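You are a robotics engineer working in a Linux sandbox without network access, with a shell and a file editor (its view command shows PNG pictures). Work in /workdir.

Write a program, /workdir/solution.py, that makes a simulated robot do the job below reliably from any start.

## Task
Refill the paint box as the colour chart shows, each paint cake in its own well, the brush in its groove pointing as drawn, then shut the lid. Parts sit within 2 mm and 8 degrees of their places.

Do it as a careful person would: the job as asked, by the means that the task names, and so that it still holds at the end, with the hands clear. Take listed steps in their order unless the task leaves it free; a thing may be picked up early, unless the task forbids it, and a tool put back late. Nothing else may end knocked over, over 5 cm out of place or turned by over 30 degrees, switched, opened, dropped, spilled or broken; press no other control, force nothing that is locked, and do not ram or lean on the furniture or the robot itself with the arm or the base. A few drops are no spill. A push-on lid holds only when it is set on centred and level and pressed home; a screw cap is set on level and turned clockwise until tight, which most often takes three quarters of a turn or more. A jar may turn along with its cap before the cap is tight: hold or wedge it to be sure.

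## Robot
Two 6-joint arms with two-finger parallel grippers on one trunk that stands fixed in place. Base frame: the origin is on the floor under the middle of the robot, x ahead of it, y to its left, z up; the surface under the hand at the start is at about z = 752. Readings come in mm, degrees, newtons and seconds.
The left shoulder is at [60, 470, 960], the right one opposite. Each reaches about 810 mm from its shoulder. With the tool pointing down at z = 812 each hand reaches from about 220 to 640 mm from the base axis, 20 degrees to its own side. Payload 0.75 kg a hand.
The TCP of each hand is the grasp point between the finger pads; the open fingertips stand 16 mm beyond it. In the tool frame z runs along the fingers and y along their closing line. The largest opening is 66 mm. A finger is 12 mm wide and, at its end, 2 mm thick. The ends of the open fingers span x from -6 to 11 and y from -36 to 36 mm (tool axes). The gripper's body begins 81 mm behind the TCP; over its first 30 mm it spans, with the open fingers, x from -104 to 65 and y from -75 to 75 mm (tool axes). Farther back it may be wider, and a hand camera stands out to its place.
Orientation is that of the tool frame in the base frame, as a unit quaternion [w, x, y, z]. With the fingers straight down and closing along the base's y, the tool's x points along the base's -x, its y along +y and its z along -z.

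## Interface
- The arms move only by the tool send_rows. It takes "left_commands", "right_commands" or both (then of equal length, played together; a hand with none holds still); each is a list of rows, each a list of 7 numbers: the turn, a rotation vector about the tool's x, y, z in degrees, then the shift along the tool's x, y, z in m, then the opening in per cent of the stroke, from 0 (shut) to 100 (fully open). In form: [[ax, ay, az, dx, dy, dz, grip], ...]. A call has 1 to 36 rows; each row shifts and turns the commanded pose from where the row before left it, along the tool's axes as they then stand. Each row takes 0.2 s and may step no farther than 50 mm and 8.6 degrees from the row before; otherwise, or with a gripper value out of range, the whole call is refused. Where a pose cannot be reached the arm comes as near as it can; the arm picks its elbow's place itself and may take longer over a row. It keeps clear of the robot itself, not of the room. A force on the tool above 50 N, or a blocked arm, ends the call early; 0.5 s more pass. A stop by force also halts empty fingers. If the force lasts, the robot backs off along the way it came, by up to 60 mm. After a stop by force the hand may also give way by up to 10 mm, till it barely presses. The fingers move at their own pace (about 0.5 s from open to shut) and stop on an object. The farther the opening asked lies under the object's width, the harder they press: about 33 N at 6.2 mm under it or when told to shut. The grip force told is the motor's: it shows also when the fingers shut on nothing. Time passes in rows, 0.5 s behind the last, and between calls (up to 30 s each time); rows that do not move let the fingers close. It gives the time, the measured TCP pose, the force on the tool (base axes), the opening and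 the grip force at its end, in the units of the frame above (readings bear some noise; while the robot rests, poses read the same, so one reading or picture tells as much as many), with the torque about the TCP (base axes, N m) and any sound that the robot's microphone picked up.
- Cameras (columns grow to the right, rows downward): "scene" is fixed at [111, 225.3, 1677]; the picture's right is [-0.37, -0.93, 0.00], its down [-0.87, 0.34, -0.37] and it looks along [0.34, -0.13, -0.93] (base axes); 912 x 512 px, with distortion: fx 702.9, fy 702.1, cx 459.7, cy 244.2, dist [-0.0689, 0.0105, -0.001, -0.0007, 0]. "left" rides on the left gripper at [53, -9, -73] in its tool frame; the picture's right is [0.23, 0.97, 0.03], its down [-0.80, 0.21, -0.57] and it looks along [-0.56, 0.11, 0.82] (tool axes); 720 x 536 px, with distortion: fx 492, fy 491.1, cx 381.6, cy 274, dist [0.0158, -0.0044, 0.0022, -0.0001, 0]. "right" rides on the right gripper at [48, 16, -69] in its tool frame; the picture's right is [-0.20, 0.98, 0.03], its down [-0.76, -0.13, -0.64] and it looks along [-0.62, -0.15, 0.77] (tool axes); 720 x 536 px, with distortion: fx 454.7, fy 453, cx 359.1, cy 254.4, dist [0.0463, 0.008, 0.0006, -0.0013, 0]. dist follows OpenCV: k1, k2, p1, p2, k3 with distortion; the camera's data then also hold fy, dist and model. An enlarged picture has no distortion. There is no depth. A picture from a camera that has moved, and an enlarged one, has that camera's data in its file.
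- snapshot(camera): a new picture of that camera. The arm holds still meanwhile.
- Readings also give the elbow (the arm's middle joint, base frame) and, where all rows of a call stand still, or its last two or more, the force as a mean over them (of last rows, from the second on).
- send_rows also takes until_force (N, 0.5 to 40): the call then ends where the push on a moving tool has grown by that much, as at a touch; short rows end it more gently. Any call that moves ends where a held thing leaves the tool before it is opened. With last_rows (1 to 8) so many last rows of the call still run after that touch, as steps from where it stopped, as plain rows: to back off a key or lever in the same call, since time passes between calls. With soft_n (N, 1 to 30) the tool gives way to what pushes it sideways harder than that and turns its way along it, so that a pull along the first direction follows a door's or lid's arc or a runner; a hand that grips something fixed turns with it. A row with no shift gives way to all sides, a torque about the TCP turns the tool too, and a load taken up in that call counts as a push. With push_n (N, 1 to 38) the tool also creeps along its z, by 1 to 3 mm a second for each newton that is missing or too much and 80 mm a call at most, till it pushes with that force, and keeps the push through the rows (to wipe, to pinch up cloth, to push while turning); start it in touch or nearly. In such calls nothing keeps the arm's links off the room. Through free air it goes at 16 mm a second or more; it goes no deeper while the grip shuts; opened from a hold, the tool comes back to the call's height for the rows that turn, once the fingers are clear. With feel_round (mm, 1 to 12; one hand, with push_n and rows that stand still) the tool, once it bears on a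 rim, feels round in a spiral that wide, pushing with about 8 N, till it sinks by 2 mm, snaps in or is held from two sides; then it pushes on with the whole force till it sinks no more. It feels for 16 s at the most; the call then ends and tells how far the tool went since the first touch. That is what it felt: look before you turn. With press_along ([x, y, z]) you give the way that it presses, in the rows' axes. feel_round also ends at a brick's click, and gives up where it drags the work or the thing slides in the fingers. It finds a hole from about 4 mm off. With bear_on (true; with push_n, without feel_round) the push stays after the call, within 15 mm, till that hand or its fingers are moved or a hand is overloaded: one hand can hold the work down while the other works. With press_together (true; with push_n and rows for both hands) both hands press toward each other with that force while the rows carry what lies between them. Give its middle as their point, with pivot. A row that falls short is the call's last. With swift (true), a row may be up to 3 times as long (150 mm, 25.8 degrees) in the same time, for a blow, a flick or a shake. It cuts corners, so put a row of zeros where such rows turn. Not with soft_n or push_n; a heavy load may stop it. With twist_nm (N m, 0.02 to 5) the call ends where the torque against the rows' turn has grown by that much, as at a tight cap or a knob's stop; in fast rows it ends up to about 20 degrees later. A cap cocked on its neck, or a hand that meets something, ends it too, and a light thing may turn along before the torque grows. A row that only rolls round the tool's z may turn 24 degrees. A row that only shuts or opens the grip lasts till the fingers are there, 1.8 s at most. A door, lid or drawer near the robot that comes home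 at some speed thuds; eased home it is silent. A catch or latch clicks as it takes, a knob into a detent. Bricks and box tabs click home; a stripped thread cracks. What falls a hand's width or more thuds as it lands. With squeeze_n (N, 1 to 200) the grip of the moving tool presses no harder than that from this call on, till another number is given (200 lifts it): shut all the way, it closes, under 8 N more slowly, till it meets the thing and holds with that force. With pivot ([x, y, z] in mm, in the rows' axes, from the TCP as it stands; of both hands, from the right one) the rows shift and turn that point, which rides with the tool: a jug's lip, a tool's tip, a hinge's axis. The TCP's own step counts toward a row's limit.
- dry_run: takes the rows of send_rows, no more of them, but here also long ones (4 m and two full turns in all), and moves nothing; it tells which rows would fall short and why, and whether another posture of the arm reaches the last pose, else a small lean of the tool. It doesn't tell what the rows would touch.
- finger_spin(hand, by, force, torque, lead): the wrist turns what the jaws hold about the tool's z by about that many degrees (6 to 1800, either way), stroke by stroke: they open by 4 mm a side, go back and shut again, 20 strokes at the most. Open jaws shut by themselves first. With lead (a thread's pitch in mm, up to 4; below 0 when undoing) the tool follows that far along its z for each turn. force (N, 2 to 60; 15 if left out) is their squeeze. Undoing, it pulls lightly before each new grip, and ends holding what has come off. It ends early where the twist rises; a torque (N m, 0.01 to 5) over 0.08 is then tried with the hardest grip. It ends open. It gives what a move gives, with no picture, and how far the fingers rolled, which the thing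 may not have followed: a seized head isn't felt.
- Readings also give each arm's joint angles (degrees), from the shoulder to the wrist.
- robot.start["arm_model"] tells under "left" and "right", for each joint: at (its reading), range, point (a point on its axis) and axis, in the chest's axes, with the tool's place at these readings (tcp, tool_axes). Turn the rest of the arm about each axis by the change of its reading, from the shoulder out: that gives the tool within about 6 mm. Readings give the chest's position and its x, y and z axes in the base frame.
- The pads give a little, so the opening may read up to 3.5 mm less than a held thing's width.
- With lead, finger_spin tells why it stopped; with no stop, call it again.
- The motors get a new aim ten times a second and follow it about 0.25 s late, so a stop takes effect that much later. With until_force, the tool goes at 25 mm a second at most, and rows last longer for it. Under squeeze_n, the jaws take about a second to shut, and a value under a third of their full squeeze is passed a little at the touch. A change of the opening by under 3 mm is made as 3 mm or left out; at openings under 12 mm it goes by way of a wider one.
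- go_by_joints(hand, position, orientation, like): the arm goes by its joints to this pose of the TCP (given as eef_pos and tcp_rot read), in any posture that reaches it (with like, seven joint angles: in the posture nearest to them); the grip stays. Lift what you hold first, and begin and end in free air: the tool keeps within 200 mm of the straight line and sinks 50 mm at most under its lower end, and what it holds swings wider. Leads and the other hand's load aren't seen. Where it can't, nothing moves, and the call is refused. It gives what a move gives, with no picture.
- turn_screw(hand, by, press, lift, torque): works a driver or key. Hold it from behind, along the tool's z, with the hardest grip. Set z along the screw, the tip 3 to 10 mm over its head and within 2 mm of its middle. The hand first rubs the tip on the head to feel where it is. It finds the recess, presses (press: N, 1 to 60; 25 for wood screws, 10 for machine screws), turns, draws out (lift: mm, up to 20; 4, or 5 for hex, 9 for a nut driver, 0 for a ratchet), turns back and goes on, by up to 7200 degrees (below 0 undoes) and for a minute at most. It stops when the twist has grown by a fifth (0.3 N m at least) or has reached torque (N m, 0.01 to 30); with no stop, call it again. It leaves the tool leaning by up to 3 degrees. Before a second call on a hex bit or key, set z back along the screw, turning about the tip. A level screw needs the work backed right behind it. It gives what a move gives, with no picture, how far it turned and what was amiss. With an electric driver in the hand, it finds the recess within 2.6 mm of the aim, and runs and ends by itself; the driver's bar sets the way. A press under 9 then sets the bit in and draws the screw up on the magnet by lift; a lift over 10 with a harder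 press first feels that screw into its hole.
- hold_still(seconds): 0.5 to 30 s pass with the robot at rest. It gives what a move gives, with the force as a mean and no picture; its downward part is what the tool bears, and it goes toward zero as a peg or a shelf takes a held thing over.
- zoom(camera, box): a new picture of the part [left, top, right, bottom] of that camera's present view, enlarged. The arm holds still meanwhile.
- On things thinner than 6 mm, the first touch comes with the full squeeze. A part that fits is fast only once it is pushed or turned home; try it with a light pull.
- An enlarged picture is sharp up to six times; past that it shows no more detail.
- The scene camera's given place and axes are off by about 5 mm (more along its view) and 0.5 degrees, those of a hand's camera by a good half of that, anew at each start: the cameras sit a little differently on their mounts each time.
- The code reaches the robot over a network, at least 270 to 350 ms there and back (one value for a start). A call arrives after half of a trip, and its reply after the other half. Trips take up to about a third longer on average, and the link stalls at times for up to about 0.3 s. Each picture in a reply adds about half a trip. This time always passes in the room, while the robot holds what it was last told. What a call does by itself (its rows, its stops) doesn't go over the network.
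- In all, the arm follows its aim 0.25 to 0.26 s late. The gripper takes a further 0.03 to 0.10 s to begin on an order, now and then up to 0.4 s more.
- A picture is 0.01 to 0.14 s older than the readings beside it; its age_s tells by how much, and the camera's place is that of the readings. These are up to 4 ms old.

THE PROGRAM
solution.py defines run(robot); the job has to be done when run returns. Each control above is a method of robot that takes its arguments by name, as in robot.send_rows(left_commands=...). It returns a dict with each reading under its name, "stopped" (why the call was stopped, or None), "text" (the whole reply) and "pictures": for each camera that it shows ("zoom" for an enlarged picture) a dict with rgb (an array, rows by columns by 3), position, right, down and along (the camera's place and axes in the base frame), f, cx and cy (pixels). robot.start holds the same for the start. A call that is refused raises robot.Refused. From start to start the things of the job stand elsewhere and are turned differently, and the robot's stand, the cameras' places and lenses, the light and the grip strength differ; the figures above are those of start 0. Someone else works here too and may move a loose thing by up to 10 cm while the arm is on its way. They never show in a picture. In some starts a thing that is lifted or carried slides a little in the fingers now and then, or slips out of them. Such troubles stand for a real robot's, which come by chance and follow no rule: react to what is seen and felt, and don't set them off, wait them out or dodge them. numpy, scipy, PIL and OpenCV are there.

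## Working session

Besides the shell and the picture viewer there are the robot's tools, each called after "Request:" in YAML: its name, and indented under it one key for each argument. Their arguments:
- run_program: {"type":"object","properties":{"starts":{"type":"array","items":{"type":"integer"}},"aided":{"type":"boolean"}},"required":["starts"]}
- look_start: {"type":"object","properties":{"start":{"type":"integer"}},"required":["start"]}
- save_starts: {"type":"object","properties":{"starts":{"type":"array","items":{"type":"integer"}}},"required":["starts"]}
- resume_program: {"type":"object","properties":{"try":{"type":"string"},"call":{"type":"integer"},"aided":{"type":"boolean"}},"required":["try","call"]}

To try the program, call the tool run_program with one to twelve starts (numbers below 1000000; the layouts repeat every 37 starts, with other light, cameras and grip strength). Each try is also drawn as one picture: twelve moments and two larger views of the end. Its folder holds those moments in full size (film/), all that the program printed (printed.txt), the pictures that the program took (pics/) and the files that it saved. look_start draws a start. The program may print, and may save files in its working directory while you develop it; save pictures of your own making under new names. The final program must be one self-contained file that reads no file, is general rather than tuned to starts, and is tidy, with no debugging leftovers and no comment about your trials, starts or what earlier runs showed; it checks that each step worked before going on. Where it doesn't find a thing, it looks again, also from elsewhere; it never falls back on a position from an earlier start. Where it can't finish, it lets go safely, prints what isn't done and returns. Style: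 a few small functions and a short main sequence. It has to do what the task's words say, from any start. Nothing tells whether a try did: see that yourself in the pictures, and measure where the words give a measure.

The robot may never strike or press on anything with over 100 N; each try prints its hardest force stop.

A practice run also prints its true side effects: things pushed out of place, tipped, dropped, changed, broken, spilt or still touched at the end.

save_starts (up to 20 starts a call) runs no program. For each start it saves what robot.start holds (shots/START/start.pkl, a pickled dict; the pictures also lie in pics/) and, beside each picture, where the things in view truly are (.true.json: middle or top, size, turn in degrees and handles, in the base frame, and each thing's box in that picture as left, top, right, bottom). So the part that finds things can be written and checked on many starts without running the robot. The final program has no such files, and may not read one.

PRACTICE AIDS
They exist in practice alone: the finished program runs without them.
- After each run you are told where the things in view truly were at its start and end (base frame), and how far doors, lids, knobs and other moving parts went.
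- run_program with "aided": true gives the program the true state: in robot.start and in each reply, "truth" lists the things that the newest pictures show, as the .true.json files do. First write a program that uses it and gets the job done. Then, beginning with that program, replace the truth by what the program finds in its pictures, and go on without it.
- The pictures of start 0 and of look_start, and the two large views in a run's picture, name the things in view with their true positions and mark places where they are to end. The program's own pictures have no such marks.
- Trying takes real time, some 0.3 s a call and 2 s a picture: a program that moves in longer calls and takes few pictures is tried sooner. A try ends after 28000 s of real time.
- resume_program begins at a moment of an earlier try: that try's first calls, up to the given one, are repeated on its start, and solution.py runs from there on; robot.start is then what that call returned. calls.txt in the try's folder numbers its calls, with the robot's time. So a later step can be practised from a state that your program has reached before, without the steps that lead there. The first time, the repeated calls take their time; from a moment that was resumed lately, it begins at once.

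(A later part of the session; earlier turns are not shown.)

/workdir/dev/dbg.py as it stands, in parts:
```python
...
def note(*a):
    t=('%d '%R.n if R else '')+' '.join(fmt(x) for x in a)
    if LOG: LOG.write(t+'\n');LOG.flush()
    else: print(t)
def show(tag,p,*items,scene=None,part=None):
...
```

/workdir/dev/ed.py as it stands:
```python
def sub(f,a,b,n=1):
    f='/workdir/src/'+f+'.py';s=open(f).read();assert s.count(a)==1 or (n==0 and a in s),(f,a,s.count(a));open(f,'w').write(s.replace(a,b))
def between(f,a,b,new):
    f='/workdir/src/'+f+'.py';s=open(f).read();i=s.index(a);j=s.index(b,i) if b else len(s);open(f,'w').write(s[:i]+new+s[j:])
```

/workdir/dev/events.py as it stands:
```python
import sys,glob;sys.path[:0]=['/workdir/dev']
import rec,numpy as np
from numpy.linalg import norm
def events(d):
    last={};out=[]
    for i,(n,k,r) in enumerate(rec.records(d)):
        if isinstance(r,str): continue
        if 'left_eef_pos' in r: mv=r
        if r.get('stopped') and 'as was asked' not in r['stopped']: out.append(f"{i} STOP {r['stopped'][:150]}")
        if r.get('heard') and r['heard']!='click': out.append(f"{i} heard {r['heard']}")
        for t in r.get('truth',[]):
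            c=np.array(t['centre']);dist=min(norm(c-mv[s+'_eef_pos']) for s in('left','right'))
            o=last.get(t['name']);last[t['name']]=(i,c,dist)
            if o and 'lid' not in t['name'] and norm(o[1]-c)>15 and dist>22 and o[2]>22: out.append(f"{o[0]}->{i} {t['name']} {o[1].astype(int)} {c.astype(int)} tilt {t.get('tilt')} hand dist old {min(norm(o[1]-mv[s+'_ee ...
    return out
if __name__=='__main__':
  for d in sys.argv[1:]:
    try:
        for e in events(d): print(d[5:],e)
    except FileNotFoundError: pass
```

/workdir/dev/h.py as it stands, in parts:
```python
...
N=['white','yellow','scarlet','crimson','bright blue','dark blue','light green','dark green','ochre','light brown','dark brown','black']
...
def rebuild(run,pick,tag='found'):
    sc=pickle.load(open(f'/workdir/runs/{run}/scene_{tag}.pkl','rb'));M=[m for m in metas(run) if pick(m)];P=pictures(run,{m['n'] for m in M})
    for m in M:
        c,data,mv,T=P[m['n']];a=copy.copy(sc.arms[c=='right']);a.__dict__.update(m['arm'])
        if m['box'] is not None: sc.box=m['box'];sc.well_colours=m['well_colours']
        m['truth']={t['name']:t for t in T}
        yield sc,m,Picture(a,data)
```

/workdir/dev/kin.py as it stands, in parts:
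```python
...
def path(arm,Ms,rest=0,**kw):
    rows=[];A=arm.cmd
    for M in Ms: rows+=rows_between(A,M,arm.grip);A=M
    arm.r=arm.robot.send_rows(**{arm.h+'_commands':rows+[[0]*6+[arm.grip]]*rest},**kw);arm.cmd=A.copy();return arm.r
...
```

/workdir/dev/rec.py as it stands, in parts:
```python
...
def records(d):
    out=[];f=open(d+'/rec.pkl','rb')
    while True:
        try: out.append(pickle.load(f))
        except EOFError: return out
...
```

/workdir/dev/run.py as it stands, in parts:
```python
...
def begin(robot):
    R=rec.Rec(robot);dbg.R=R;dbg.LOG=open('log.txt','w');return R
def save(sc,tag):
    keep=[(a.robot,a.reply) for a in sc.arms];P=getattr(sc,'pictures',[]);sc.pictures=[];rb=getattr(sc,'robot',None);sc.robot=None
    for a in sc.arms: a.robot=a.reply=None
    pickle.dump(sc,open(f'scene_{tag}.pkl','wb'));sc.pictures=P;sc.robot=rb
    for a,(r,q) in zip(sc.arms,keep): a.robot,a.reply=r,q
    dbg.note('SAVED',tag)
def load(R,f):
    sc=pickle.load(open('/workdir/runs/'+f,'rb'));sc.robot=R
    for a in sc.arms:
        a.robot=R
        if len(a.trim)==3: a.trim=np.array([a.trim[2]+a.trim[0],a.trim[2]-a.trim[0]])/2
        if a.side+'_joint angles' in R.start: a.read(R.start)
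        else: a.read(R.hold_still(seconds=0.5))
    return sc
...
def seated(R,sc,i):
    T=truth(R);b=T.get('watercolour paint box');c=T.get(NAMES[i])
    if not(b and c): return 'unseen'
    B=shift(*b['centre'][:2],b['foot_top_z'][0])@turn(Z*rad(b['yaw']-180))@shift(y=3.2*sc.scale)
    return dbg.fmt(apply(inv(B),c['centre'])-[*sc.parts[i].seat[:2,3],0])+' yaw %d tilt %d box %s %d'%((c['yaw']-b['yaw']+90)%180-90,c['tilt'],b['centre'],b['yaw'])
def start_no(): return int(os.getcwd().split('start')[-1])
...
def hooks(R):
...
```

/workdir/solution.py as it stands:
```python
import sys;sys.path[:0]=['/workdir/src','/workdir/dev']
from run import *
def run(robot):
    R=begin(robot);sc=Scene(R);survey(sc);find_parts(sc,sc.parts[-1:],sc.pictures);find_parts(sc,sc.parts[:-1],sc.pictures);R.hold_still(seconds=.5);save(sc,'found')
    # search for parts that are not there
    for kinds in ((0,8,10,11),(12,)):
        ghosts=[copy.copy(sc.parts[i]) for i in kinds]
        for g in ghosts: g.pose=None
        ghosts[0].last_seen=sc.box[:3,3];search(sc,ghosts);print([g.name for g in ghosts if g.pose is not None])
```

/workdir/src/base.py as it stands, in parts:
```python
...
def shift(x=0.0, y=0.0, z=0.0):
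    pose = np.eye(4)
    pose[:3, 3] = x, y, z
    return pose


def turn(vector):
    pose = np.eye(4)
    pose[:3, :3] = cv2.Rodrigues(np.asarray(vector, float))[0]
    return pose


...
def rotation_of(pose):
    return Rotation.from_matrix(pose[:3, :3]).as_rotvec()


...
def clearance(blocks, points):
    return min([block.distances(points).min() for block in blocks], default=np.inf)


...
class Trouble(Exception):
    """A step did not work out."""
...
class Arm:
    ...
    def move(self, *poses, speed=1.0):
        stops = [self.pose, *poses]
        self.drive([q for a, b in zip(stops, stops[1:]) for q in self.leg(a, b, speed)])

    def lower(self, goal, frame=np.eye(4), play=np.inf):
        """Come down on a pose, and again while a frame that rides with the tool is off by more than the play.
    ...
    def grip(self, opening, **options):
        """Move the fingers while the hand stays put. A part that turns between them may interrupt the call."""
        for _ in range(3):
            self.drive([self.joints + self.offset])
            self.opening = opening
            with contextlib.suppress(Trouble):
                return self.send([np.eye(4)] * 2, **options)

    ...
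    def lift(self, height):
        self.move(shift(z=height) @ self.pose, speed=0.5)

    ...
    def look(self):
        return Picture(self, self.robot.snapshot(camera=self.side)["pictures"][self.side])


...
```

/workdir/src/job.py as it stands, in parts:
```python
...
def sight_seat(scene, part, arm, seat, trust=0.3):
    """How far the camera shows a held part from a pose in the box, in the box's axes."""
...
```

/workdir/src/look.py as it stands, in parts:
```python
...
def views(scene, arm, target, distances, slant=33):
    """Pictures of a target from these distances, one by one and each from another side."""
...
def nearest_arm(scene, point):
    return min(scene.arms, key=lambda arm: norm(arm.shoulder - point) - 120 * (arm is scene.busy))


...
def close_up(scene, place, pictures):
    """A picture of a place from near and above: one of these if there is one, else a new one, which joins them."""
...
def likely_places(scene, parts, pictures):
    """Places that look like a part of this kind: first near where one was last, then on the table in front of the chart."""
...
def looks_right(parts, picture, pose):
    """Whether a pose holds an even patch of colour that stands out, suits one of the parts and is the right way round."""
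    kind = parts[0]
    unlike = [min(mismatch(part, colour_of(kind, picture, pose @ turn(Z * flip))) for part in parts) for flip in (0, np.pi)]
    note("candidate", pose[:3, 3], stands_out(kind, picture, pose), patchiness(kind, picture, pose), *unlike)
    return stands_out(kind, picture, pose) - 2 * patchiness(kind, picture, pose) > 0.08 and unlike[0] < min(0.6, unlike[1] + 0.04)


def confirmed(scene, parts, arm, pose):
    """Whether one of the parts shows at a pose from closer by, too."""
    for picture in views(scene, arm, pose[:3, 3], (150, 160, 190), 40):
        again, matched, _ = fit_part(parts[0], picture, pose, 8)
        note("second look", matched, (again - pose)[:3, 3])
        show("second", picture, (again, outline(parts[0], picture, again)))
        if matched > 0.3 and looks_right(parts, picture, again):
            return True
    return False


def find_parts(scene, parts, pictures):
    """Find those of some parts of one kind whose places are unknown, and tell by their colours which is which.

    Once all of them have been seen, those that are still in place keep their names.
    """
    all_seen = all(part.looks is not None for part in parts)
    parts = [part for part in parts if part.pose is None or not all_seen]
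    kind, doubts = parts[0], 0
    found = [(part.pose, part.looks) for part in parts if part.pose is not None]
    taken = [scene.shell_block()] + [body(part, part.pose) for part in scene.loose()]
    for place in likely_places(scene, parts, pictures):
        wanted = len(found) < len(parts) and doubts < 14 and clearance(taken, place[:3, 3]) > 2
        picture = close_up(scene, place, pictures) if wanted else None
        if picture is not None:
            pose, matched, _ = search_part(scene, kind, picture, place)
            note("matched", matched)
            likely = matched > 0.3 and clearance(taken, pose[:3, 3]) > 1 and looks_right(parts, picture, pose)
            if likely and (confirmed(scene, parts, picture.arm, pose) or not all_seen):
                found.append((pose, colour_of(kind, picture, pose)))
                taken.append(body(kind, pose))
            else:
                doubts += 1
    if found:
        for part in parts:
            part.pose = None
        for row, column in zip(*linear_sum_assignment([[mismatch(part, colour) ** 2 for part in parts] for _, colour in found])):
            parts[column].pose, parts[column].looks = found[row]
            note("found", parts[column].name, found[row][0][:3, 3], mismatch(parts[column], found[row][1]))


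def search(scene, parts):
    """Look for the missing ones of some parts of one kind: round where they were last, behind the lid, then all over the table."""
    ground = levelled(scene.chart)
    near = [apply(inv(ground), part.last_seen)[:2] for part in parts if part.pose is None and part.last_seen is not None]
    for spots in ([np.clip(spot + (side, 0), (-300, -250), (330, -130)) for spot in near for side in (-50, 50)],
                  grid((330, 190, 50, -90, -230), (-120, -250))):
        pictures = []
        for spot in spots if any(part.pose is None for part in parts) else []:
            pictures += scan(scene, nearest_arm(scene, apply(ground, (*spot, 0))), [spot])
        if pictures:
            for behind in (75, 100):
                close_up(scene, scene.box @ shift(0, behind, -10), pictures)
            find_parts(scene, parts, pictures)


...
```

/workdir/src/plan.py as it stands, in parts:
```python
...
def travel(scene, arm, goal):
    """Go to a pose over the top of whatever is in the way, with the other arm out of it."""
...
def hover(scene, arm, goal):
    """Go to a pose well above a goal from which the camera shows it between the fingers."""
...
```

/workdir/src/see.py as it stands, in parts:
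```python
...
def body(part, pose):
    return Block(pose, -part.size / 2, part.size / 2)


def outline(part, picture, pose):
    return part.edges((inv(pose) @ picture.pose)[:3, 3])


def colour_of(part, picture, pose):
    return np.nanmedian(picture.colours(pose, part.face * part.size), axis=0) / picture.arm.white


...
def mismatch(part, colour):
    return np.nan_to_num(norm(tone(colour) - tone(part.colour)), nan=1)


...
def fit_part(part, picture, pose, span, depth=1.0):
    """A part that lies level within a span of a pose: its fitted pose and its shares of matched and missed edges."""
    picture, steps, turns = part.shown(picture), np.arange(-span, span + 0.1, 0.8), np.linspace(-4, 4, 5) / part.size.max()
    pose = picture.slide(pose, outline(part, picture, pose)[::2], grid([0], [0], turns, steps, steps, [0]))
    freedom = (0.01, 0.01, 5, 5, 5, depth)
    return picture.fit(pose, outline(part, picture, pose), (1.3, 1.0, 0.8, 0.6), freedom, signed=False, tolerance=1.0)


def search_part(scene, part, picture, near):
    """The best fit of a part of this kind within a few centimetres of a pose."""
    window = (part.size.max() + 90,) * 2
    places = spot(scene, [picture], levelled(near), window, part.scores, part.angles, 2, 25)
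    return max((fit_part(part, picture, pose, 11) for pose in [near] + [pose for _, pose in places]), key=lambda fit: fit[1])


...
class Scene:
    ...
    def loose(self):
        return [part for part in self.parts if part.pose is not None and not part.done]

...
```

```bash
cd /workdir; timeout 550 python dev/events.py runs/02[157]* runs/03[267]* runs/04[18]* runs/065* 2>&1 | grep -- '->' | awk '{print $1,$2,$3,$4,$NF}' | tr '\n' ';'
```

```text
021_start0 97->98 dark brown 64;021_start5 113->114 light brown 62;021_start5 115->116 light brown 170;021_start5 117->118 light brown 28;021_start8 198->199 dark brown 82;021_start8 352->353 dark green 30;021_start8 418->419 white paint 81;021_start8 534->535 watercolour paint 327;021_start8 534->535 white paint 362;021_start8 534->535 dark green 338;021_start8 534->535 yellow paint 350;021_start8 534->535 ochre paint 327;021_start8 534->535 scarlet paint 338;021_start8 534->535 dark brown 316;021_start8 534->535 black paint 296;021_start8 534->535 dark blue 308;021_start8 534->535 pocket paintbrush 278;021_start8 523->535 colour chart 311;021_start8 538->539 colour chart 202;025_start0 681->682 dark blue 54;025_start0 1134->1135 watercolour paint 54;025_start0 1134->1135 light green 68;025_start0 1134->1135 white paint 79;025_start0 1134->1135 dark green 56;025_start0 1134->1135 yellow paint 69;025_start0 1134->1135 ochre paint 48;025_start0 1134->1135 scarlet paint 64;025_start0 1134->1135 light brown 49;025_start0 1134->1135 crimson paint 64;025_start0 1134->1135 dark brown 56;025_start0 1134->1135 bright blue 69;025_start0 1134->1135 black paint 69;025_start0 1134->1135 dark blue 81;025_start0 1134->1135 pocket paintbrush 44;025_start0 1143->1144 watercolour paint 55;025_start0 1143->1144 light green 70;025_start0 1143->1144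 white paint 82;025_start0 1143->1144 dark green 58;025_start0 1143->1144 yellow paint 71;025_start0 1143->1144 ochre paint 50;025_start0 1143->1144 scarlet paint 65;025_start0 1143->1144 light brown 50;025_start0 1143->1144 crimson paint 66;025_start0 1143->1144 dark brown 57;025_start0 1143->1144 bright blue 71;025_start0 1143->1144 black paint 70;025_start0 1143->1144 dark blue 82;025_start0 1143->1144 pocket paintbrush 45;025_start12 998->999 dark brown 48;025_start20 65->66 watercolour paint 112;025_start20 721->722 crimson paint 49;025_start20 723->724 crimson paint 201;025_start20 724->725 crimson paint 22;025_start20 837->838 yellow paint 16;025_start20 874->875 yellow paint 48;025_start20 876->877 yellow paint 274;025_start20 877->878 yellow paint 86;025_start20 879->880 yellow paint 87;025_start20 915->916 yellow paint 56;025_start20 916->917 yellow paint 133;025_start20 918->919 yellow paint 134;025_start20 919->920 yellow paint 22;025_start20 920->921 yellow paint 22;025_start29 591->592 black paint 48;025_start29 593->594 black paint 212;025_start29 594->595 black paint 22;025_start29 870->871 watercolour paint 58;025_start29 870->871 light green 73;025_start29 870->871 white paint 87;025_start29 870->871 dark green 60;025_start29 870->871 yellow paint 76;025_start29 870->871 ochre paint 52;025_start29 870->871 scarlet paint 69;025_start29 870->871 light brown 51;025_start29 870->871 crimson paint 69;025_start29 870->871 dark brown 58;025_start29 870->871 bright blue 74;025_start29 870->871 black paint 70;025_start29 870->871 dark blue 84;025_start29 870->871 pocket paintbrush 44;025_start29 879->880 watercolour paint 59;025_start29 879->880 light green 75;025_start29 879->880 white paint 88;025_start29 879->880 dark green 62;025_start29 879->880 yellow paint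 77;025_start29 879->880 ochre paint 53;025_start29 879->880 scarlet paint 71;025_start29 879->880 light brown 52;025_start29 879->880 crimson paint 70;025_start29 879->880 dark brown 59;025_start29 879->880 bright blue 75;025_start29 879->880 black paint 71;025_start29 879->880 dark blue 85;025_start29 879->880 pocket paintbrush 46;025_start29 898->899 white paint 91;025_start29 898->899 yellow paint 81;025_start29 898->899 scarlet paint 76;025_start29 898->899 crimson paint 76;025_start29 898->899 bright blue 81;025_start29 898->899 dark blue 91;025_start29 899->900 watercolour paint 41;025_start29 899->900 light green 55;025_start29 899->900 white paint 76;025_start29 899->900 dark green 37;025_start29 899->900 yellow paint 65;025_start29 899->900 ochre paint 28;025_start29 899->900 scarlet paint 60;025_start29 899->900 light brown 32;025_start29 899->900 crimson paint 63;025_start29 899->900 dark brown 45;025_start29 899->900 bright blue 70;025_start29 899->900 black paint 63;025_start29 899->900 dark blue 82;025_start29 899->900 pocket paintbrush 7;025_start3 177->178 scarlet paint 46;025_start3 242->243 scarlet paint 32;025_start3 243->244 scarlet paint 26;025_start3 297->298 ochre paint 41;025_start5 267->268 light brown 16;025_start7 104->105 light brown 121;025_start7 168->169 light brown 58;025_start7 169->170 light brown 139;025_start7 740->741 yellow paint 34;025_start7 742->743 yellow paint 120;025_start7 804->805 yellow paint 59;025_start7 805->806 yellow paint 150;025_start7 848->849 dark green 28;025_start8 63->64 crimson paint 34;025_start8 135->136 watercolour paint 64;025_start8 137->138 watercolour paint 201;027_start12 66->67 watercolour paint 110;027_start2 168->169 ochre paint 22;027_start2 184->185 watercolour paint 38;027_start2 184->185 black paint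 64;027_start2 691->692 light green 54;027_start2 693->694 light green 483;027_start2 695->696 light green 128;027_start2 796->797 dark green 127;027_start20 646->647 crimson paint 49;027_start20 648->649 crimson paint 200;027_start20 649->650 crimson paint 20;027_start20 711->712 yellow paint 14;027_start24 289->290 white paint 29;027_start31 250->251 ochre paint 53;027_start31 325->326 dark blue 50;027_start31 470->471 bright blue 52;027_start31 578->579 white paint 9;027_start31 609->610 white paint 49;027_start31 793->794 watercolour paint 38;027_start31 793->794 light green 63;027_start31 793->794 white paint 78;027_start31 793->794 dark green 46;027_start31 793->794 yellow paint 65;027_start31 793->794 ochre paint 33;027_start31 793->794 scarlet paint 56;027_start31 793->794 light brown 28;027_start31 793->794 crimson paint 54;027_start31 793->794 dark brown 37;027_start31 793->794 bright blue 59;027_start31 793->794 black paint 53;027_start31 793->794 dark blue 70;027_start31 812->813 pocket paintbrush 22;027_start4 478->479 dark blue 82;027_start8 76->77 crimson paint 47;027_start8 288->289 dark brown 88;027_start8 485->486 white paint 89;027_start9 283->284 crimson paint 28;032_start20 469->470 crimson paint 32;032_start20 556->557 yellow paint 16;032_start21 139->140 black paint 25;032_start23 249->250 ochre paint 55;032_start23 284->285 dark blue 55;032_start6 212->213 ochre paint 49;032_start6 419->420 white paint 126;032_start6 421->422 white paint 92;032_start6 456->457 bright blue 89;036_start10 293->294 dark green 45;036_start10 293->294 bright blue 40;036_start14 66->67 black paint 30;036_start14 142->143 bright blue 48;036_start14 144->145 bright blue 168;036_start14 145->146 bright blue 15;036_start14 714->715 crimson paint 50;036_start16 206->207 black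 paint 46;036_start30 304->305 ochre paint 27;036_start32 74->75 black paint 56;036_start32 76->77 black paint 176;036_start32 171->172 dark blue 56;036_start32 173->174 dark blue 212;036_start32 175->176 dark blue 64;036_start32 209->210 crimson paint 92;036_start32 241->242 yellow paint 51;036_start32 243->244 yellow paint 217;036_start32 245->246 yellow paint 71;036_start32 344->345 dark brown 58;036_start32 346->347 dark brown 289;036_start32 348->349 dark brown 19;036_start35 116->117 white paint 51;036_start35 356->357 light brown 50;036_start35 430->431 crimson paint 15;036_start36 592->593 ochre paint 47;037_start10 625->626 watercolour paint 29;037_start10 625->626 light green 64;037_start10 625->626 white paint 55;037_start10 625->626 dark green 50;037_start10 625->626 yellow paint 37;037_start10 625->626 ochre paint 39;037_start10 625->626 scarlet paint 22;037_start10 625->626 dark brown 46;037_start10 625->626 bright blue 34;037_start64 891->892 crimson paint 27;037_start72 143->144 white paint 52;037_start72 182->183 scarlet paint 16;037_start72 334->335 light brown 51;037_start72 563->564 light green 14;041_start149 105->106 dark blue 47;041_start149 107->108 dark blue 102;041_start149 108->109 dark blue 21;041_start149 109->110 dark blue 12;041_start149 311->312 black paint 49;041_start149 313->314 black paint 154;041_start149 314->315 black paint 10;041_start163 105->106 bright blue 88;041_start163 232->233 dark brown 30;041_start163 428->429 light green 99;041_start163 457->458 crimson paint 50;041_start163 459->460 crimson paint 208;041_start163 461->462 crimson paint 125;041_start163 498->499 ochre paint 114;041_start163 534->535 white paint 51;041_start163 536->537 white paint 212;041_start163 537->538 white paint 10;041_start163 590->591 dark green 57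;041_start163 592->593 dark green 287;041_start163 594->595 dark green 142;041_start167 336->337 light green 50;041_start167 376->377 yellow paint 55;041_start167 493->494 crimson paint 51;041_start167 595->596 white paint 57;041_start174 69->70 dark green 26;041_start174 533->534 dark brown 90;041_start176 120->121 watercolour paint 105;041_start64 134->135 white paint 27;048_start401 265->266 black paint 76;048_start401 275->276 ochre paint 54;048_start401 362->363 dark blue 54;048_start401 437->438 light green 51;048_start401 508->509 bright blue 52;048_start401 565->566 white paint 10;048_start401 590->591 white paint 49;048_start401 740->741 dark green 53;048_start401 876->877 pocket paintbrush 49;048_start401 878->879 pocket paintbrush 294;048_start401 879->880 pocket paintbrush 127;048_start401 880->881 pocket paintbrush 24;065_start463 119->120 dark brown 28;065_start463 140->141 yellow paint 52;065_start473 238->239 black paint 18;
```

```bash
cd /workdir; python - <<'E'
import sys;sys.path.insert(0,'dev')
from ed import *
between('look','def confirmed','def search(','''def confirmed(scene, parts, arm, pose):
    """Whether one of the parts shows at a pose on a second, closer look."""
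    for picture in views(scene, arm, pose[:3, 3], (150, 170, 230), 45):
        again, matched, _ = fit_part(parts[0], picture, pose, 8)
        note("second look", matched, (again - pose)[:3, 3])
        show("second", picture, (again, outline(parts[0], picture, again)))
        if matched > 0.35 and looks_right(parts, picture, again):
            return True
    return False


def new_finds(scene, parts, pictures, wary):
    """The poses and colours of things like these parts that lie where no part is known to be, one by one."""
    kind, doubts, taken = parts[0], 0, [body(part, part.pose) for part in scene.loose()]
    for place in likely_places(scene, parts, pictures):
        picture = close_up(scene, place, pictures) if doubts < 14 and clearance(taken, place[:3, 3]) > 4 else None
        if picture is not None:
            pose, matched, _ = search_part(scene, kind, picture, place)
            note("matched", matched)
            likely = matched > 0.3 and clearance(taken, pose[:3, 3]) > 2 and looks_right(parts, picture, pose)
            if likely and (not wary or confirmed(scene, parts, picture.arm, pose)):
                taken.append(body(kind, pose))
                yield pose, colour_of(kind, picture, pose)
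            else:
                doubts += 1


def find_parts(scene, parts, pictures, wary=False):
    """Find those of some parts of one kind whose places are unknown, and tell by their colours which is which.

    Once all have been seen, a part keeps its name, unless one like it turns up and it has left its place.
    """
    all_seen = all(part.looks is not None for part in parts)
    unnamed = [part for part in parts if part.pose is None or not all_seen]
    found = [(part.pose, part.looks) for part in unnamed if part.pose is not None]
    for pose, colour in new_finds(scene, unnamed, pictures, wary):
        found.append((pose, colour))
        best = min(mismatch(part, colour) for part in unnamed)
        alike = [part for part in parts if part not in unnamed and mismatch(part, colour) < best]
        unnamed += [part for part in alike if not confirmed(scene, [part], nearest_arm(scene, part.pose[:3, 3]), part.pose)]
        if len(found) == len(unnamed):
            break
    if found:
        for part in unnamed:
            part.pose = None
        for row, column in zip(*linear_sum_assignment([[mismatch(part, colour) ** 2 for part in unnamed] for _, colour in found])):
            unnamed[column].pose, unnamed[column].looks = found[row]
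            note("found", unnamed[column].name, found[row][0][:3, 3], mismatch(unnamed[column], found[row][1]))


''')
sub('look','            find_parts(scene, parts, pictures)\n','            find_parts(scene, parts, pictures, wary=True)\n')
E
cat > dev/drv_rescue.py <<'E'
import sys;sys.path[:0]=['/workdir/src','/workdir/dev']
from run import *
def run(robot):
    R=begin(robot);hooks(R);rng=np.random.default_rng(start_no()+1);ins=job.insert;job.print=lambda s: s.startswith('Not') and print(s)
    plan=dict(zip(rng.permutation(12)[:5].tolist(),[.5,.6,.75,.9,1]));plan[12]=[.3,.6,1,.85][start_no()%4]
    def insert(sc,p,arm,seat):
        i=sc.parts.index(p)
        if R.n>1900: raise SystemExit
        if i not in plan: return ins(sc,p,arm,seat)
        k=plan.pop(i);s=shift(z=2.4)@seat;hover(sc,arm,sc.box@s@inv(arm.held));sight_seat(sc,p,arm,s);goal=sc.box@s@inv(arm.held)
        if k==1:
            travel(sc,arm,shift(z=9)@goal);sight_seat(sc,p,arm,s);arm.lower(sc.box@s@inv(arm.held),arm.held@inv(turn(rotation_of(s))),p.play)
        elif k: arm.move(shift(*k*(goal-arm.pose)[:3,3])@arm.pose)
        arm.grip(arm.width+12);arm.lift(25);arm.grip(0);arm.look();dbg.note('DROP',i+1,k,seated(R,sc,i).split(' box')[0]);raise Trouble('test')
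    job.insert=insert;job.run(R)
E
cp dev/drv_rescue.py solution.py
cat > dev/resc.sh <<'E'
for d in /workdir/runs/$1*; do echo -n "${d: -3}: "; grep -E "DROP|TRAY|PINCH|TROUBLE|FLUSH|pinched" $d/log.txt | grep -v -E "TROUBLE test|FLUSH -?[01]\." | sed 's/paint cake //; s/ 0.00 0.00 0.00//; s/\([0-9][0-9]\)\.[0-9][0-9]/\1/g; s/  */ /g; s/\(TRAY.*\) \[.*/\1/' | head -${2:-40} | cut -c1-60 | tr '\n' ';'; echo; done
E
```

```text
(no output)
```

Request:
run_program:
  starts: [480,473,474,463]
  aided: true

```text
start 480: the program ran to its end; ended at 2664 s after 1379 calls; force stops 0; side effects: pocket brush on the floor; pocket brush was dropped, not set down; picture: runs/068_start480/film.png
truly, at the start (base frame, mm): watercolour paint box middle [384.0, 234.0, 749.0], turned 148.0 degrees; light green paint cake middle [321.0, 11.0, 744.0], turned -92.0 degrees; white paint cake middle [334.0, 49.0, 744.0], turned 1.0 degrees; dark green paint cake middle [390.0, 62.0, 744.0], turned 178.0 degrees; yellow paint cake middle [342.0, -68.0, 744.0], turned 44.0 degrees; ochre paint cake middle [385.0, -93.0, 744.0], turned -171.0 degrees; scarlet paint cake middle [445.0, -34.0, 744.0], turned -130.0 degrees; light brown paint cake middle [295.0, 50.0, 744.0], turned -162.0 degrees; crimson paint cake middle [364.0, -28.0, 744.0], turned -167.0 degrees; dark brown paint cake middle [307.0, -50.0, 744.0], turned -2.0 degrees; bright blue paint cake middle [431.0, -83.0, 744.0], turned 88.0 degrees; black paint cake middle [388.0, 23.0, 744.0], turned 105.0 degrees; dark blue paint cake middle [439.0, 42.0, 744.0], turned 153.0 degrees; pocket paintbrush middle [336.0, 371.0, 743.0], turned 146.0 degrees; paint box lid middle [421.0, 294.0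, 793.0], turned to 122.0 degrees (shut 0.0, open 122.0); colour chart middle [579.0, 174.0, 876.0], turned -93.0 degrees
truly, at the end (base frame, mm): watercolour paint box middle [381.0, 236.0, 749.0], turned 148.0 degrees; light green paint cake middle [334.0, 251.0, 751.0], turned 148.0 degrees; white paint cake middle [351.0, 277.0, 751.0], turned -32.0 degrees; dark green paint cake middle [351.0, 241.0, 751.0], turned 148.0 degrees; yellow paint cake middle [366.0, 266.0, 751.0], turned 148.0 degrees; ochre paint cake middle [367.0, 231.0, 751.0], turned -32.0 degrees; scarlet paint cake middle [383.0, 256.0, 751.0], turned -32.0 degrees; light brown paint cake middle [383.0, 220.0, 751.0], turned -32.0 degrees; crimson paint cake middle [399.0, 247.0, 751.0], turned -32.0 degrees; dark brown paint cake middle [399.0, 211.0, 751.0], turned -32.0 degrees; bright blue paint cake middle [415.0, 237.0, 751.0], turned -32.0 degrees; black paint cake middle [415.0, 200.0, 751.0], turned 148.0 degrees; dark blue paint cake middle [432.0, 227.0, 751.0], turned 148.0 degrees; paint box lid middle [418.0, 295.0, 793.0], turned to 122.0 degrees (shut 0.0, open 122.0); rinsing bowl middle [521.0, -406.0, 769.0], turned -76.0 degrees; sponge middle [561.0, -273.0, 758.0]
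truly, parts that move: paint box lid turns from 0 (shut) to 122 (open) degrees: 122 at the start, 122 to 122 on the way, 122 at the end
Not done: the lid stays open without the brush

start 473: the program ran to its end; ended at 2849 s after 1431 calls; force stops 0; side effects: pocket brush on the floor; picture: runs/068_start473/film.png
truly, at the start (base frame, mm): watercolour paint box middle [426.0, 271.0, 752.0], turned -168.0 degrees; light green paint cake middle [487.0, 59.0, 747.0], turned 93.0 degrees; white paint cake middle [534.0, 164.0, 747.0], turned 29.0 degrees; dark green paint cake middle [504.0, 138.0, 747.0], turned 34.0 degrees; yellow paint cake middle [526.0, -69.0, 747.0], turned 178.0 degrees; ochre paint cake middle [520.0, 21.0, 747.0], turned 110.0 degrees; scarlet paint cake middle [399.0, 84.0, 747.0], turned -180.0 degrees; light brown paint cake middle [539.0, 75.0, 747.0], turned 81.0 degrees; crimson paint cake middle [576.0, 14.0, 747.0], turned 167.0 degrees; dark brown paint cake middle [442.0, 76.0, 747.0], turned -175.0 degrees; bright blue paint cake middle [460.0, -36.0, 747.0], turned 177.0 degrees; black paint cake middle [608.0, -17.0, 747.0], turned 95.0 degrees; dark blue paint cake middle [463.0, 126.0, 747.0], turned 49.0 degrees; pocket paintbrush middle [408.0, 416.0, 746.0], turned -117.0 degrees; paint box lid middle [411.0, 344.0, 799.0], turned to 122.0 degrees (shut 0.0, open 122.0); colour chart middle [630.0, 320.0, 879.0], turned -79.0 degrees
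truly, at the end (base frame, mm): watercolour paint box middle [427.0, 271.0, 752.0], turned -168.0 degrees; light green paint cake middle [379.0, 247.0, 755.0], turned -168.0 degrees; white paint cake middle [372.0, 280.0, 755.0], turned -169.0 degrees; dark green paint cake middle [398.0, 253.0, 755.0], turned -168.0 degrees; yellow paint cake middle [392.0, 283.0, 755.0], turned 12.0 degrees; ochre paint cake middle [419.0, 255.0, 755.0], turned 12.0 degrees; scarlet paint cake middle [412.0, 288.0, 755.0], turned -169.0 degrees; light brown paint cake middle [438.0, 261.0, 755.0], turned -168.0 degrees; crimson paint cake middle [432.0, 293.0, 755.0], turned -168.0 degrees; dark brown paint cake middle [407.0, -1.0, 750.0], turned -180.0 degrees; bright blue paint cake middle [452.0, 297.0, 755.0], turned 12.0 degrees; black paint cake middle [480.0, 268.0, 755.0], turned -169.0 degrees; dark blue paint cake middle [472.0, 301.0, 755.0], turned -168.0 degrees; pocket paintbrush middle [598.0, 354.0, -4.0], turned -14.0 degrees; paint box lid middle [412.0, 344.0, 799.0], turned to 122.0 degrees (shut 0.0, open 122.0); colour chart middle [630.0, 320.0, 879.0], turned -79.0 degrees
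truly, parts that move: paint box lid turns from 0 (shut) to 122 (open) degrees: 122 at the start, 122 to 122 on the way, 122 at the end
Not done: the lid stays open without paint cake 11, the brush

start 474: the program ran to its end; ended at 1683 s after 901 calls; force stops 0; side effects: none; picture: runs/068_start474/film.png
truly, at the start (base frame, mm): watercolour paint box middle [298.0, 182.0, 764.0], turned 66.0 degrees; light green paint cake middle [277.0, -103.0, 759.0], turned -137.0 degrees; white paint cake middle [418.0, -142.0, 759.0], turned -12.0 degrees; dark green paint cake middle [334.0, -111.0, 759.0], turned 0.0 degrees; yellow paint cake middle [379.0, 72.0, 759.0], turned 170.0 degrees; ochre paint cake middle [308.0, -36.0, 759.0], turned 47.0 degrees; scarlet paint cake middle [373.0, 10.0, 759.0], turned 176.0 degrees; light brown paint cake middle [387.0, -78.0, 759.0], turned -136.0 degrees; crimson paint cake middle [262.0, 23.0, 759.0], turned -15.0 degrees; dark brown paint cake middle [250.0, -30.0, 759.0], turned -85.0 degrees; bright blue paint cake middle [369.0, -35.0, 759.0], turned -74.0 degrees; black paint cake middle [331.0, 1.0, 759.0], turned -9.0 degrees; dark blue paint cake middle [292.0, 7.0, 759.0], turned 159.0 degrees; pocket paintbrush middle [278.0, 352.0, 757.0], turned 64.0 degrees; paint box lid middle [365.0, 153.0, 809.0], turned to 122.0 degrees (shut 0.0, open 122.0); colour chart middle [495.0, 198.0, 890.0], turned -89.0 degrees
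truly, at the end (base frame, mm): watercolour paint box middle [297.0, 173.0, 764.0], turned 67.0 degrees; rinsing bowl middle [531.0, -440.0, 787.0], turned -101.0 degrees; pencil middle [540.0, 478.0, 760.0], turned 5.0 degrees; bauble card middle [514.0, 594.0, 756.0], turned -85.0 degrees; colour chart middle [495.0, 198.0, 890.0], turned -89.0 degrees; paint box lid middle [295.0, 173.0, 777.0], turned to -0.0 degrees (shut 0.0, open 122.0); sponge middle [543.0, -275.0, 773.0]; plain gift card middle [473.0, 712.0, 756.0], turned -105.0 degrees; rubber stamp middle [635.0, 592.0, 793.0], turned -96.0 degrees; measuring jug middle [702.0, -424.0, 827.0], turned -7.0 degrees
truly, parts that move: paint box lid turns from 0 (shut) to 122 (open) degrees: 122 at the start, -0 to 122 on the way, -0 at the end

start 463: the program ran to its end; ended at 2109 s after 1092 calls; force stops 0; side effects: none; picture: runs/068_start463/film.png
truly, at the start (base frame, mm): watercolour paint box middle [304.0, 271.0, 766.0], turned -147.0 degrees; light green paint cake middle [340.0, -45.0, 761.0], turned -148.0 degrees; white paint cake middle [350.0, -139.0, 761.0], turned -6.0 degrees; dark green paint cake middle [434.0, 33.0, 761.0], turned 128.0 degrees; yellow paint cake middle [404.0, -59.0, 761.0], turned 11.0 degrees; ochre paint cake middle [357.0, 127.0, 761.0], turned 27.0 degrees; scarlet paint cake middle [345.0, 31.0, 761.0], turned 57.0 degrees; light brown paint cake middle [375.0, -13.0, 761.0], turned -17.0 degrees; crimson paint cake middle [372.0, -89.0, 761.0], turned 32.0 degrees; dark brown paint cake middle [473.0, -41.0, 761.0], turned 62.0 degrees; bright blue paint cake middle [422.0, -94.0, 761.0], turned -56.0 degrees; black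 paint cake middle [423.0, 101.0, 761.0], turned -21.0 degrees; dark blue paint cake middle [311.0, 50.0, 761.0], turned 133.0 degrees; colour chart middle [513.0, 245.0, 892.0], turned -77.0 degrees; paint box lid middle [262.0, 336.0, 814.0], turned to 122.0 degrees (shut 0.0, open 122.0); felt pen middle [514.0, 515.0, 764.0], turned -78.0 degrees
truly, at the end (base frame, mm): watercolour paint box middle [313.0, 276.0, 766.0], turned -147.0 degrees; paint box lid middle [314.0, 274.0, 780.0], turned to -0.0 degrees (shut 0.0, open 122.0); felt pen middle [514.0, 515.0, 764.0], turned -78.0 degrees; colour chart middle [513.0, 245.0, 892.0], turned -77.0 degrees; pencil middle [526.0, 549.0, 762.0], turned 17.0 degrees; bauble card middle [454.0, 655.0, 758.0], turned -72.0 degrees; felt pen cap middle [562.0, 525.0, 765.0], turned -78.0 degrees; rubber stamp middle [529.0, 688.0, 795.0], turned -86.0 degrees
truly, parts that move: paint box lid turns from 0 (shut) to 122 (open) degrees: 122 at the start, -0 to 122 on the way, -0 at the end
```

```bash
cd /workdir; bash dev/resc.sh 068
```

```text
463: 66 TROUBLE 9 is not where it was;80 TRAY 9 -0.06;369 DROP 7 0.60 [-0.13 29 16] yaw 2 tilt 18;383 TRAY 7 0.24;394 PINCH True 11 0.42;471 DROP 2 1 [-0.37 0.64 11] yaw 0 tilt 0;485 TRAY 2 0.21;494 PINCH True 0.00 1.05;531 DROP 11 0.50 [2.42 6.81 20] yaw -6 tilt 0;545 TRAY 11 0.15;554 PINCH True 11 0.77;628 DROP 4 0.90 [-2.65 -4.84 20] yaw -1 tilt 0;642 TRAY 4 0.23;651 PINCH True 11 0.70;822 DROP 1 0.75 [-5.95 -3.56 20] yaw -4 tilt 0;836 TRAY 1 0.10;845 PINCH False 11 4.48;922 DROP 13 0.85 [7.52 -0.20 14] yaw 0 tilt 135;936 TRAY the brush 0.23;945 PINCH False 0.00 3.49;967 TROUBLE the brush is not where it was;982 TRAY the brush 0.25;992 PINCH False 0.00 3.86;1037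 TROUBLE the brush is not where it was;1052 TRAY the brush 0.25;1061 PINCH False 0.00 4.06;
473: 194 TROUBLE 3 is not where it was;208 TRAY 3 -0.31;242 DROP 11 0.75 [1.34 0.05 19] yaw 18 tilt 47;256 TRAY 11 0.12;265 PINCH True 6.50 0.98;279 TROUBLE 11 is not where it was;293 TRAY 11 -0.02;365 DROP 10 0.60 [3.35 -0.12 14] yaw -89 tilt 90;379 TRAY 10 0.11;389 PINCH True 6.50 0.45;513 DROP 9 0.90 [0.05 -1.21 16] yaw 1 tilt 17;527 TRAY 9 0.23;536 PINCH True 11 0.84;599 DROP 4 1 [-0.93 2.10 14] yaw -89 tilt 90;613 TRAY 4 0.14;622 PINCH True 6.50 0.47;720 DROP 12 0.50 unseen;734 TRAY 12 0.22;743 PINCH False 11 4.24;977 TROUBLE 11 was not gripped;1016 TROUBLE 11 is not where it was;1032 TRAY 11 -0.07;1054 TROUBLE 11 was not gripped;1093 TROUBLE 11 is not where it was;1108 TRAY 11 -0.07;1122 TROUBLE 11 is not where it was;1136 TRAY 11 -0.07;1152 TROUBLE 11 is not where it was;1166 TRAY 11 -0.07;1183 TROUBLE 11 is not where it was;1213 DROP 13 0.60 [6.94 4.26 18] yaw 0 tilt 0;1227 TRAY the brush 0.21;1237 PINCH True 4.00 1.02;1250 TROUBLE the brush is not where it was;1264 TRAY the brush -0.07;1307 TRAY the brush -0.08;1351 TRAY the brush -0.08;1394 TRAY the brush -0.08;
474: 146 DROP 6 0.90 [-0.52 1.79 11] yaw 0 tilt 0;160 TRAY 6 0.15;169 PINCH True 0.00 0.48;203 DROP 12 0.60 [-0.60 1.40 13] yaw 89 tilt 90;217 TRAY 12 0.10;226 PINCH True 6.30 1.19;346 DROP 11 1 [0.35 1.79 11] yaw -1 tilt 0;360 TRAY 11 0.12;369 PINCH True 0.00 0.55;468 DROP 5 0.50 [7.66 -24 19] yaw 3 tilt 0;482 TRAY 5 0.22;491 PINCH True 10 1.14;747 DROP 1 0.75 [6.69 -13 19] yaw -6 tilt 0;761 TRAY 1 0.08;771 PINCH True 10 0.54;846 DROP 13 1 [-0.51 -0.49 14] yaw 0 tilt 0;860 TRAY the brush 0.22;871 PINCH False 0.00 3.47;
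480: 85 TROUBLE the paint box has moved;154 DROP 1 0.75 [3.21 -7.24 18] yaw 14 tilt 0;168 TRAY 1 0.15;177 PINCH True 10 0.50;483 DROP 3 0.50 [8.61 -31 18] yaw 36 tilt 0;497 TRAY 3 0.23;506 PINCH True 10 1.04;581 DROP 11 0.90 [-2.41 0.27 12] yaw -90 tilt 90;595 TRAY 11 0.10;604 PINCH True 6.10 0.45;673 DROP 2 0.60 [0.18 -25 18] yaw 39 tilt 0;687 TRAY 2 0.24;696 PINCH True 10 0.89;795 DROP 5 1 [-1.24 0.06 12] yaw 89 tilt 90;809 TRAY 5 0.11;818 PINCH True 5.90 0.87;941 DROP 13 0.30 [-53 20 17] yaw 64 tilt 48;955 TRAY the brush 0.23;966 PINCH True 3.60 1.06;979 TROUBLE the brush is not where it was;993 TRAY the brush -0.08;1016 TROUBLE the brush was not gripped;1031 TRAY the brush -0.11;1054 TROUBLE the brush was not gripped;1068 TRAY the brush -0.08;1095 TROUBLE the brush was not gripped;1109 TRAY the brush -0.11;1127 TROUBLE the brush is not where it was;1143 TRAY the brush -0.11;1168 TROUBLE the brush was not gripped;1182 TRAY the brush -0.11;1233 TROUBLE the brush was not gripped;1247 TRAY the brush -0.11;1261 TROUBLE the brush is not where it was;1275 TRAY the brush -0.11;1300 TROUBLE the brush was not gripped;1314 TRAY the brush -0.08;1337 TROUBLE the brush was not gripped;1351 TRAY the brush -0.08;1372 TROUBLE the brush was not gripped;
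```

```bash
cd /workdir; awk '$1>=960 && $1<=1016' runs/068_start473/log.txt | grep -E "CARRY|track|shut|felt|TROUBLE|press" | cut -c1-90; python - <<'E'
import sys;sys.path.insert(0,'dev')
import rec,numpy as np
for run,a,b,nm in (('068_start473',1236,1251,'pocket paintbrush'),('068_start480',966,980,'pocket paintbrush'),('068_start473',265,280,'dark brown paint cake'),('068_start473',977,995,'dark brown paint cake')):
    print(run)
    for i,(n,k,r) in enumerate(rec.records('runs/'+run)):
        if a<=i<=b and not isinstance(r,str) and 'left_eef_pos' in r:
            s='right' if 'right_commands' in k or k.get('hand')=='right' else 'left';t=[t for t in r.get('truth',[]) if t['name']==nm]
            print(i,s[0],np.int32(r[s+'_eef_pos']),r[s+'_grip_width'],r.get('heard') or '',t and (np.int32(t[0]['centre']),t[0]['yaw'],t[0]['tilt']))
E
```

```text
961    press 7.07 [-1.90 0.20 6.10] 0.00
963 CARRY paint cake 11 0.27 left 11.81 -11.00 True [0.00 0.00 180.00] 0.13 0.13
965   track [-4.17 -4.04 0.27 0.05] 0.52 0.48 0.12 0.48
967   track [0.30 -4.02 -0.08 0.14] 0.39 0.61 0.25 0.27
969    press 1.99 [-1.10 1.40 8.00] 26.20
969   felt 1.81 0.13 [-0.65 0.38 -1.65 0.36 0.05 -0.08]
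970   track [2.14 1.60 0.01 7.71] 0.33 0.67 0.21 0.22
977   shut 6.50 11.81 [0.00 0.31 -0.09]
977 TROUBLE paint cake 11 was not gripped
984    press 4.57 [-3.80 1.70 7.90] 6.50
988 CARRY paint cake 11 2.40 left 27.61 -11.00 False [0.00 0.00 -0.00] 0.13 0.13
990   track [2.12 -7.01 0.34 -1.83] 0.59 0.41 0.21 0.31
992   track [1.96 -0.17 -0.05 0.96] 0.54 0.46 0.10 0.25
994    press 5.14 [0.90 0.10 2.60] 41.60
995    press 1.68 [-0.30 2.30 5.10] 41.60
995   felt 0.46 1.81 [0.24 0.55 -4.64 0.11 -0.13 -0.20]
996   track [1.97 0.16 -0.06 0.03] 0.67 0.33 0.07 0.18
1000   shut 27.50 27.61 [0.43 0.00 0.81]
1005    press 3.29 [-1.50 1.20 6.90] 27.50
1009 CARRY paint cake 11 0.27 left 11.81 -11.00 True [0.00 0.00 180.00] 0.13 0.13
1011   track [-3.95 -4.04 -0.10 -0.43] 0.49 0.51 0.09 0.49
1013   track [0.22 -3.15 -0.14 0.09] 0.35 0.65 0.23 0.33
1015    press 1.80 [-0.90 2.90 6.40] 25.60
1015   felt 1.85 0.46 [-0.39 -0.35 -1.85 0.07 0.08 -0.05]
1016   track [4.05 0.46 0.00 -1.70] 0.22 0.66 0.23 0.25
1016 TROUBLE paint cake 11 is not where it was
068_start473
1236 l [461 247 775] 15.1  (array([439, 242, 761], dtype=int32), -168.0, 0)
1237 l [461 247 775] 4.0  (array([439, 242, 761], dtype=int32), -167.0, 0)
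1238 l [459 247 808] 4.0  (array([437, 243, 794], dtype=int32), -167.0, 0)
1239 l [385 252 932] 4.0  (array([362, 253, 919], dtype=int32), -179.0, 4)
1241 l [308 441 784] 4.0  (array([284, 441, 771], dtype=int32), -179.0, 1)
1242 l [309 441 765] 4.0  (array([286, 440, 751], dtype=int32), -179.0, 1)
1243 l [309 440 761] 4.0  (array([286, 440, 747], dtype=int32), -179.0, 1)
1244 l [309 440 759] 4.0  (array([286, 440, 746], dtype=int32), -179.0, 0)
1245 l [309 440 759] 4.0  (array([286, 440, 746], dtype=int32), -179.0, 0)
1246 l [309 440 759] 4.0  (array([286, 440, 746], dtype=int32), -179.0, 0)
1247 l [309 440 759] 16.0 thud (array([520, 369,  60], dtype=int32), -11.0, 174)
1248 l [308 440 789] 16.0  (array([598, 354,  -4], dtype=int32), -14.0, 135)
1249 l [308 423 871] 39.9  (array([598, 354,  -4], dtype=int32), -14.0, 135)
068_start480
966 l [348 270 773] 3.6  (array([327, 253, 758], dtype=int32), -146.0, 44)
967 l [347 270 807] 3.6  (array([327, 253, 793], dtype=int32), -146.0, 44)
968 l [318 230 931] 3.6  (array([299, 227, 914], dtype=int32), -180.0, 45)
970 l [298 412 782] 3.6  (array([274, 410, 768], dtype=int32), 180.0, 44)
971 l [297 412 763] 3.6  (array([273, 410, 748], dtype=int32), 180.0, 44)
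972 l [297 412 759] 3.6  (array([272, 410, 744], dtype=int32), 180.0, 44)
973 l [297 412 758] 3.6  (array([272, 409, 743], dtype=int32), 180.0, 45)
974 l [297 412 758] 3.6  (array([272, 409, 743], dtype=int32), 180.0, 45)
975 l [297 412 758] 3.6  (array([272, 409, 743], dtype=int32), 180.0, 45)
976 l [297 412 758] 15.7 thud, thud (array([217, 408,  -7], dtype=int32), -177.0, 51)
977 l [296 412 787] 15.7  (array([217, 408,  -7], dtype=int32), -177.0, 45)
978 l [304 395 869] 39.6  (array([217, 408,  -7], dtype=int32), -177.0, 45)
068_start473
265 l [459 266 775] 6.5  (array([460, 264, 762], dtype=int32), -77.0, 90)
266 l [459 266 808] 6.5  (array([460, 264, 795], dtype=int32), -78.0, 90)
267 l [445 236 931] 6.5  (array([447, 233, 917], dtype=int32), -87.0, 91)
269 l [333 427 784] 6.5  (array([331, 413, 774], dtype=int32), -82.0, 132)
270 l [331 425 763] 6.5  (array([328, 412, 754], dtype=int32), -83.0, 132)
271 l [331 425 763] 6.5  (array([328, 411, 753], dtype=int32), -82.0, 132)
272 l [331 425 763] 6.5  (array([328, 411, 753], dtype=int32), -82.0, 132)
273 l [331 425 763] 6.5  (array([328, 411, 753], dtype=int32), -82.0, 132)
274 l [332 425 763] 18.5  (array([326, 412, 750], dtype=int32), -71.0, 144)
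275 l [334 426 794] 18.7  (array([328, 406, 750], dtype=int32), -71.0, 90)
276 l [348 407 877] 39.7  (array([328, 406, 750], dtype=int32), -71.0, 90)
278 l [340 413 773] 25.6  (array([328, 406, 750], dtype=int32), -71.0, 90)
068_start473
977 l [406  -7 766] 6.5  (array([406,  -1, 750], dtype=int32), 49.0, 90)
979 l [405  -6 810] 6.5  (array([406,   0, 793], dtype=int32), 92.0, 90)
980 l [410 255 935] 6.5  (array([405, 266, 926], dtype=int32), 120.0, 91)
982 l [329 426 786] 6.5  (array([324, 409, 775], dtype=int32), -59.0, 48)
983 l [325 425 765] 6.5  (array([320, 408, 755], dtype=int32), -60.0, 48)
984 l [326 425 761] 6.5  (array([321, 407, 751], dtype=int32), -60.0, 48)
985 l [326 425 761] 6.5  (array([321, 407, 751], dtype=int32), -60.0, 48)
986 l [326 425 761] 6.5  (array([321, 407, 751], dtype=int32), -60.0, 48)
987 l [327 423 763] 17.4  (array([321, 408, 750], dtype=int32), -60.0, 39)
988 l [329 423 793] 18.7  (array([324, 403, 750], dtype=int32), 120.0, 90)
989 l [305 418 879] 41.6  (array([324, 403, 750], dtype=int32), 120.0, 90)
991 l [323 404 776] 41.6  (array([324, 403, 750], dtype=int32), 120.0, 90)
993 l [326 403 767] 41.6  (array([324, 403, 750], dtype=int32), 120.0, 90)
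994 l [326 403 762] 41.6  (array([324, 403, 750], dtype=int32), 120.0, 90)
995 l [326 403 760] 41.6  (array([324, 403, 750], dtype=int32), 120.0, 90)
```

```bash
cd /workdir; cat > t88.py <<'E'
import sys;sys.path.insert(0,'dev')
from h import *
for m in(look,see,base): m.note=lambda *a:None
rows=[]
for run in sys.argv[2:]:
    for sc,m,p in rebuild(run,lambda m:m['tag']=='track' and m['part']<12):
        part=sc.parts[m['part']];t=m['truth'].get(N[m['part']]+' paint cake');q=m['poses'][0]
        if not t or norm(np.array(t['centre'][:2])-q[:2,3])>22: continue
        s=copy.copy(part);s.size=part.size[::-1]
        a=fit_part(part,p,q,4,.1);b=fit_part(s,p,shift(z=2.1)@q,6,.1)
        rows.append([abs(t['tilt']-90)<30,norm((p.pose-q)[:3,3]),a[1],b[1],norm((a[0]-b[0])[:2,3])])
np.save(sys.argv[1],rows)
E
export OMP_NUM_THREADS=1; (python t88.py s0.npy 068_start{473,480} 066_start473 041_start{149,163} & python t88.py s1.npy 068_start{474,463} 041_start{167,174} 036_start{32,14}; wait); python - <<'E'
import numpy as np
np.set_printoptions(precision=2,suppress=True,linewidth=200)
A=np.vstack([np.load('s0.npy'),np.load('s1.npy')]);F=A[A[:,0]==0];S=A[A[:,0]==1]
print(len(F),np.percentile(F[:,3]-F[:,2],[5,50,95,99,100]),np.percentile(F[:,2],[1,5,50]));print(F[np.argsort(F[:,2]-F[:,3])[:5]].T);print(S[:,1:].T)
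E
```

```text
654 [-0.44 -0.28 -0.01  0.11  0.23] [0.4  0.46 0.69]
[[  0.     0.     0.     0.     0.  ]
 [205.1  201.3   99.48 198.95 112.79]
 [  0.41   0.45   0.44   0.62   0.41]
 [  0.64   0.65   0.61   0.77   0.55]
 [  0.88   1.1    2.43   0.37   1.99]]
[[215.54 111.34 204.82 109.19  95.95 206.17 108.8   97.91 206.17 109.29  97.06 203.42 108.81  98.32 204.37 108.88  98.47 207.29 109.87  96.28 202.72 107.74 201.99 108.1  201.47 107.82  97.78]
 [  0.39   0.29   0.52   0.3    0.32   0.59   0.53   0.67   0.49   0.31   0.25   0.56   0.3    0.32   0.58   0.53   0.71   0.45   0.29   0.27   0.49   0.35   0.57   0.39   0.51   0.35   0.36]
 [  0.63   0.58   0.6    0.63   0.7    0.68   0.55   0.56   0.54   0.65   0.61   0.75   0.71   0.65   0.69   0.63   0.57   0.58   0.62   0.7    0.71   0.74   0.66   0.68   0.71   0.71   0.7 ]
 [  2.41   2.85   2.56   3.32   3.67   0.98   1.37   2.17   2.41   4.47   6.1    2.55   4.52   7.29   0.99   0.98   2.19   2.39   4.23   6.72   2.41   3.61   2.44   4.42   2.73   4.12   4.55]]
```

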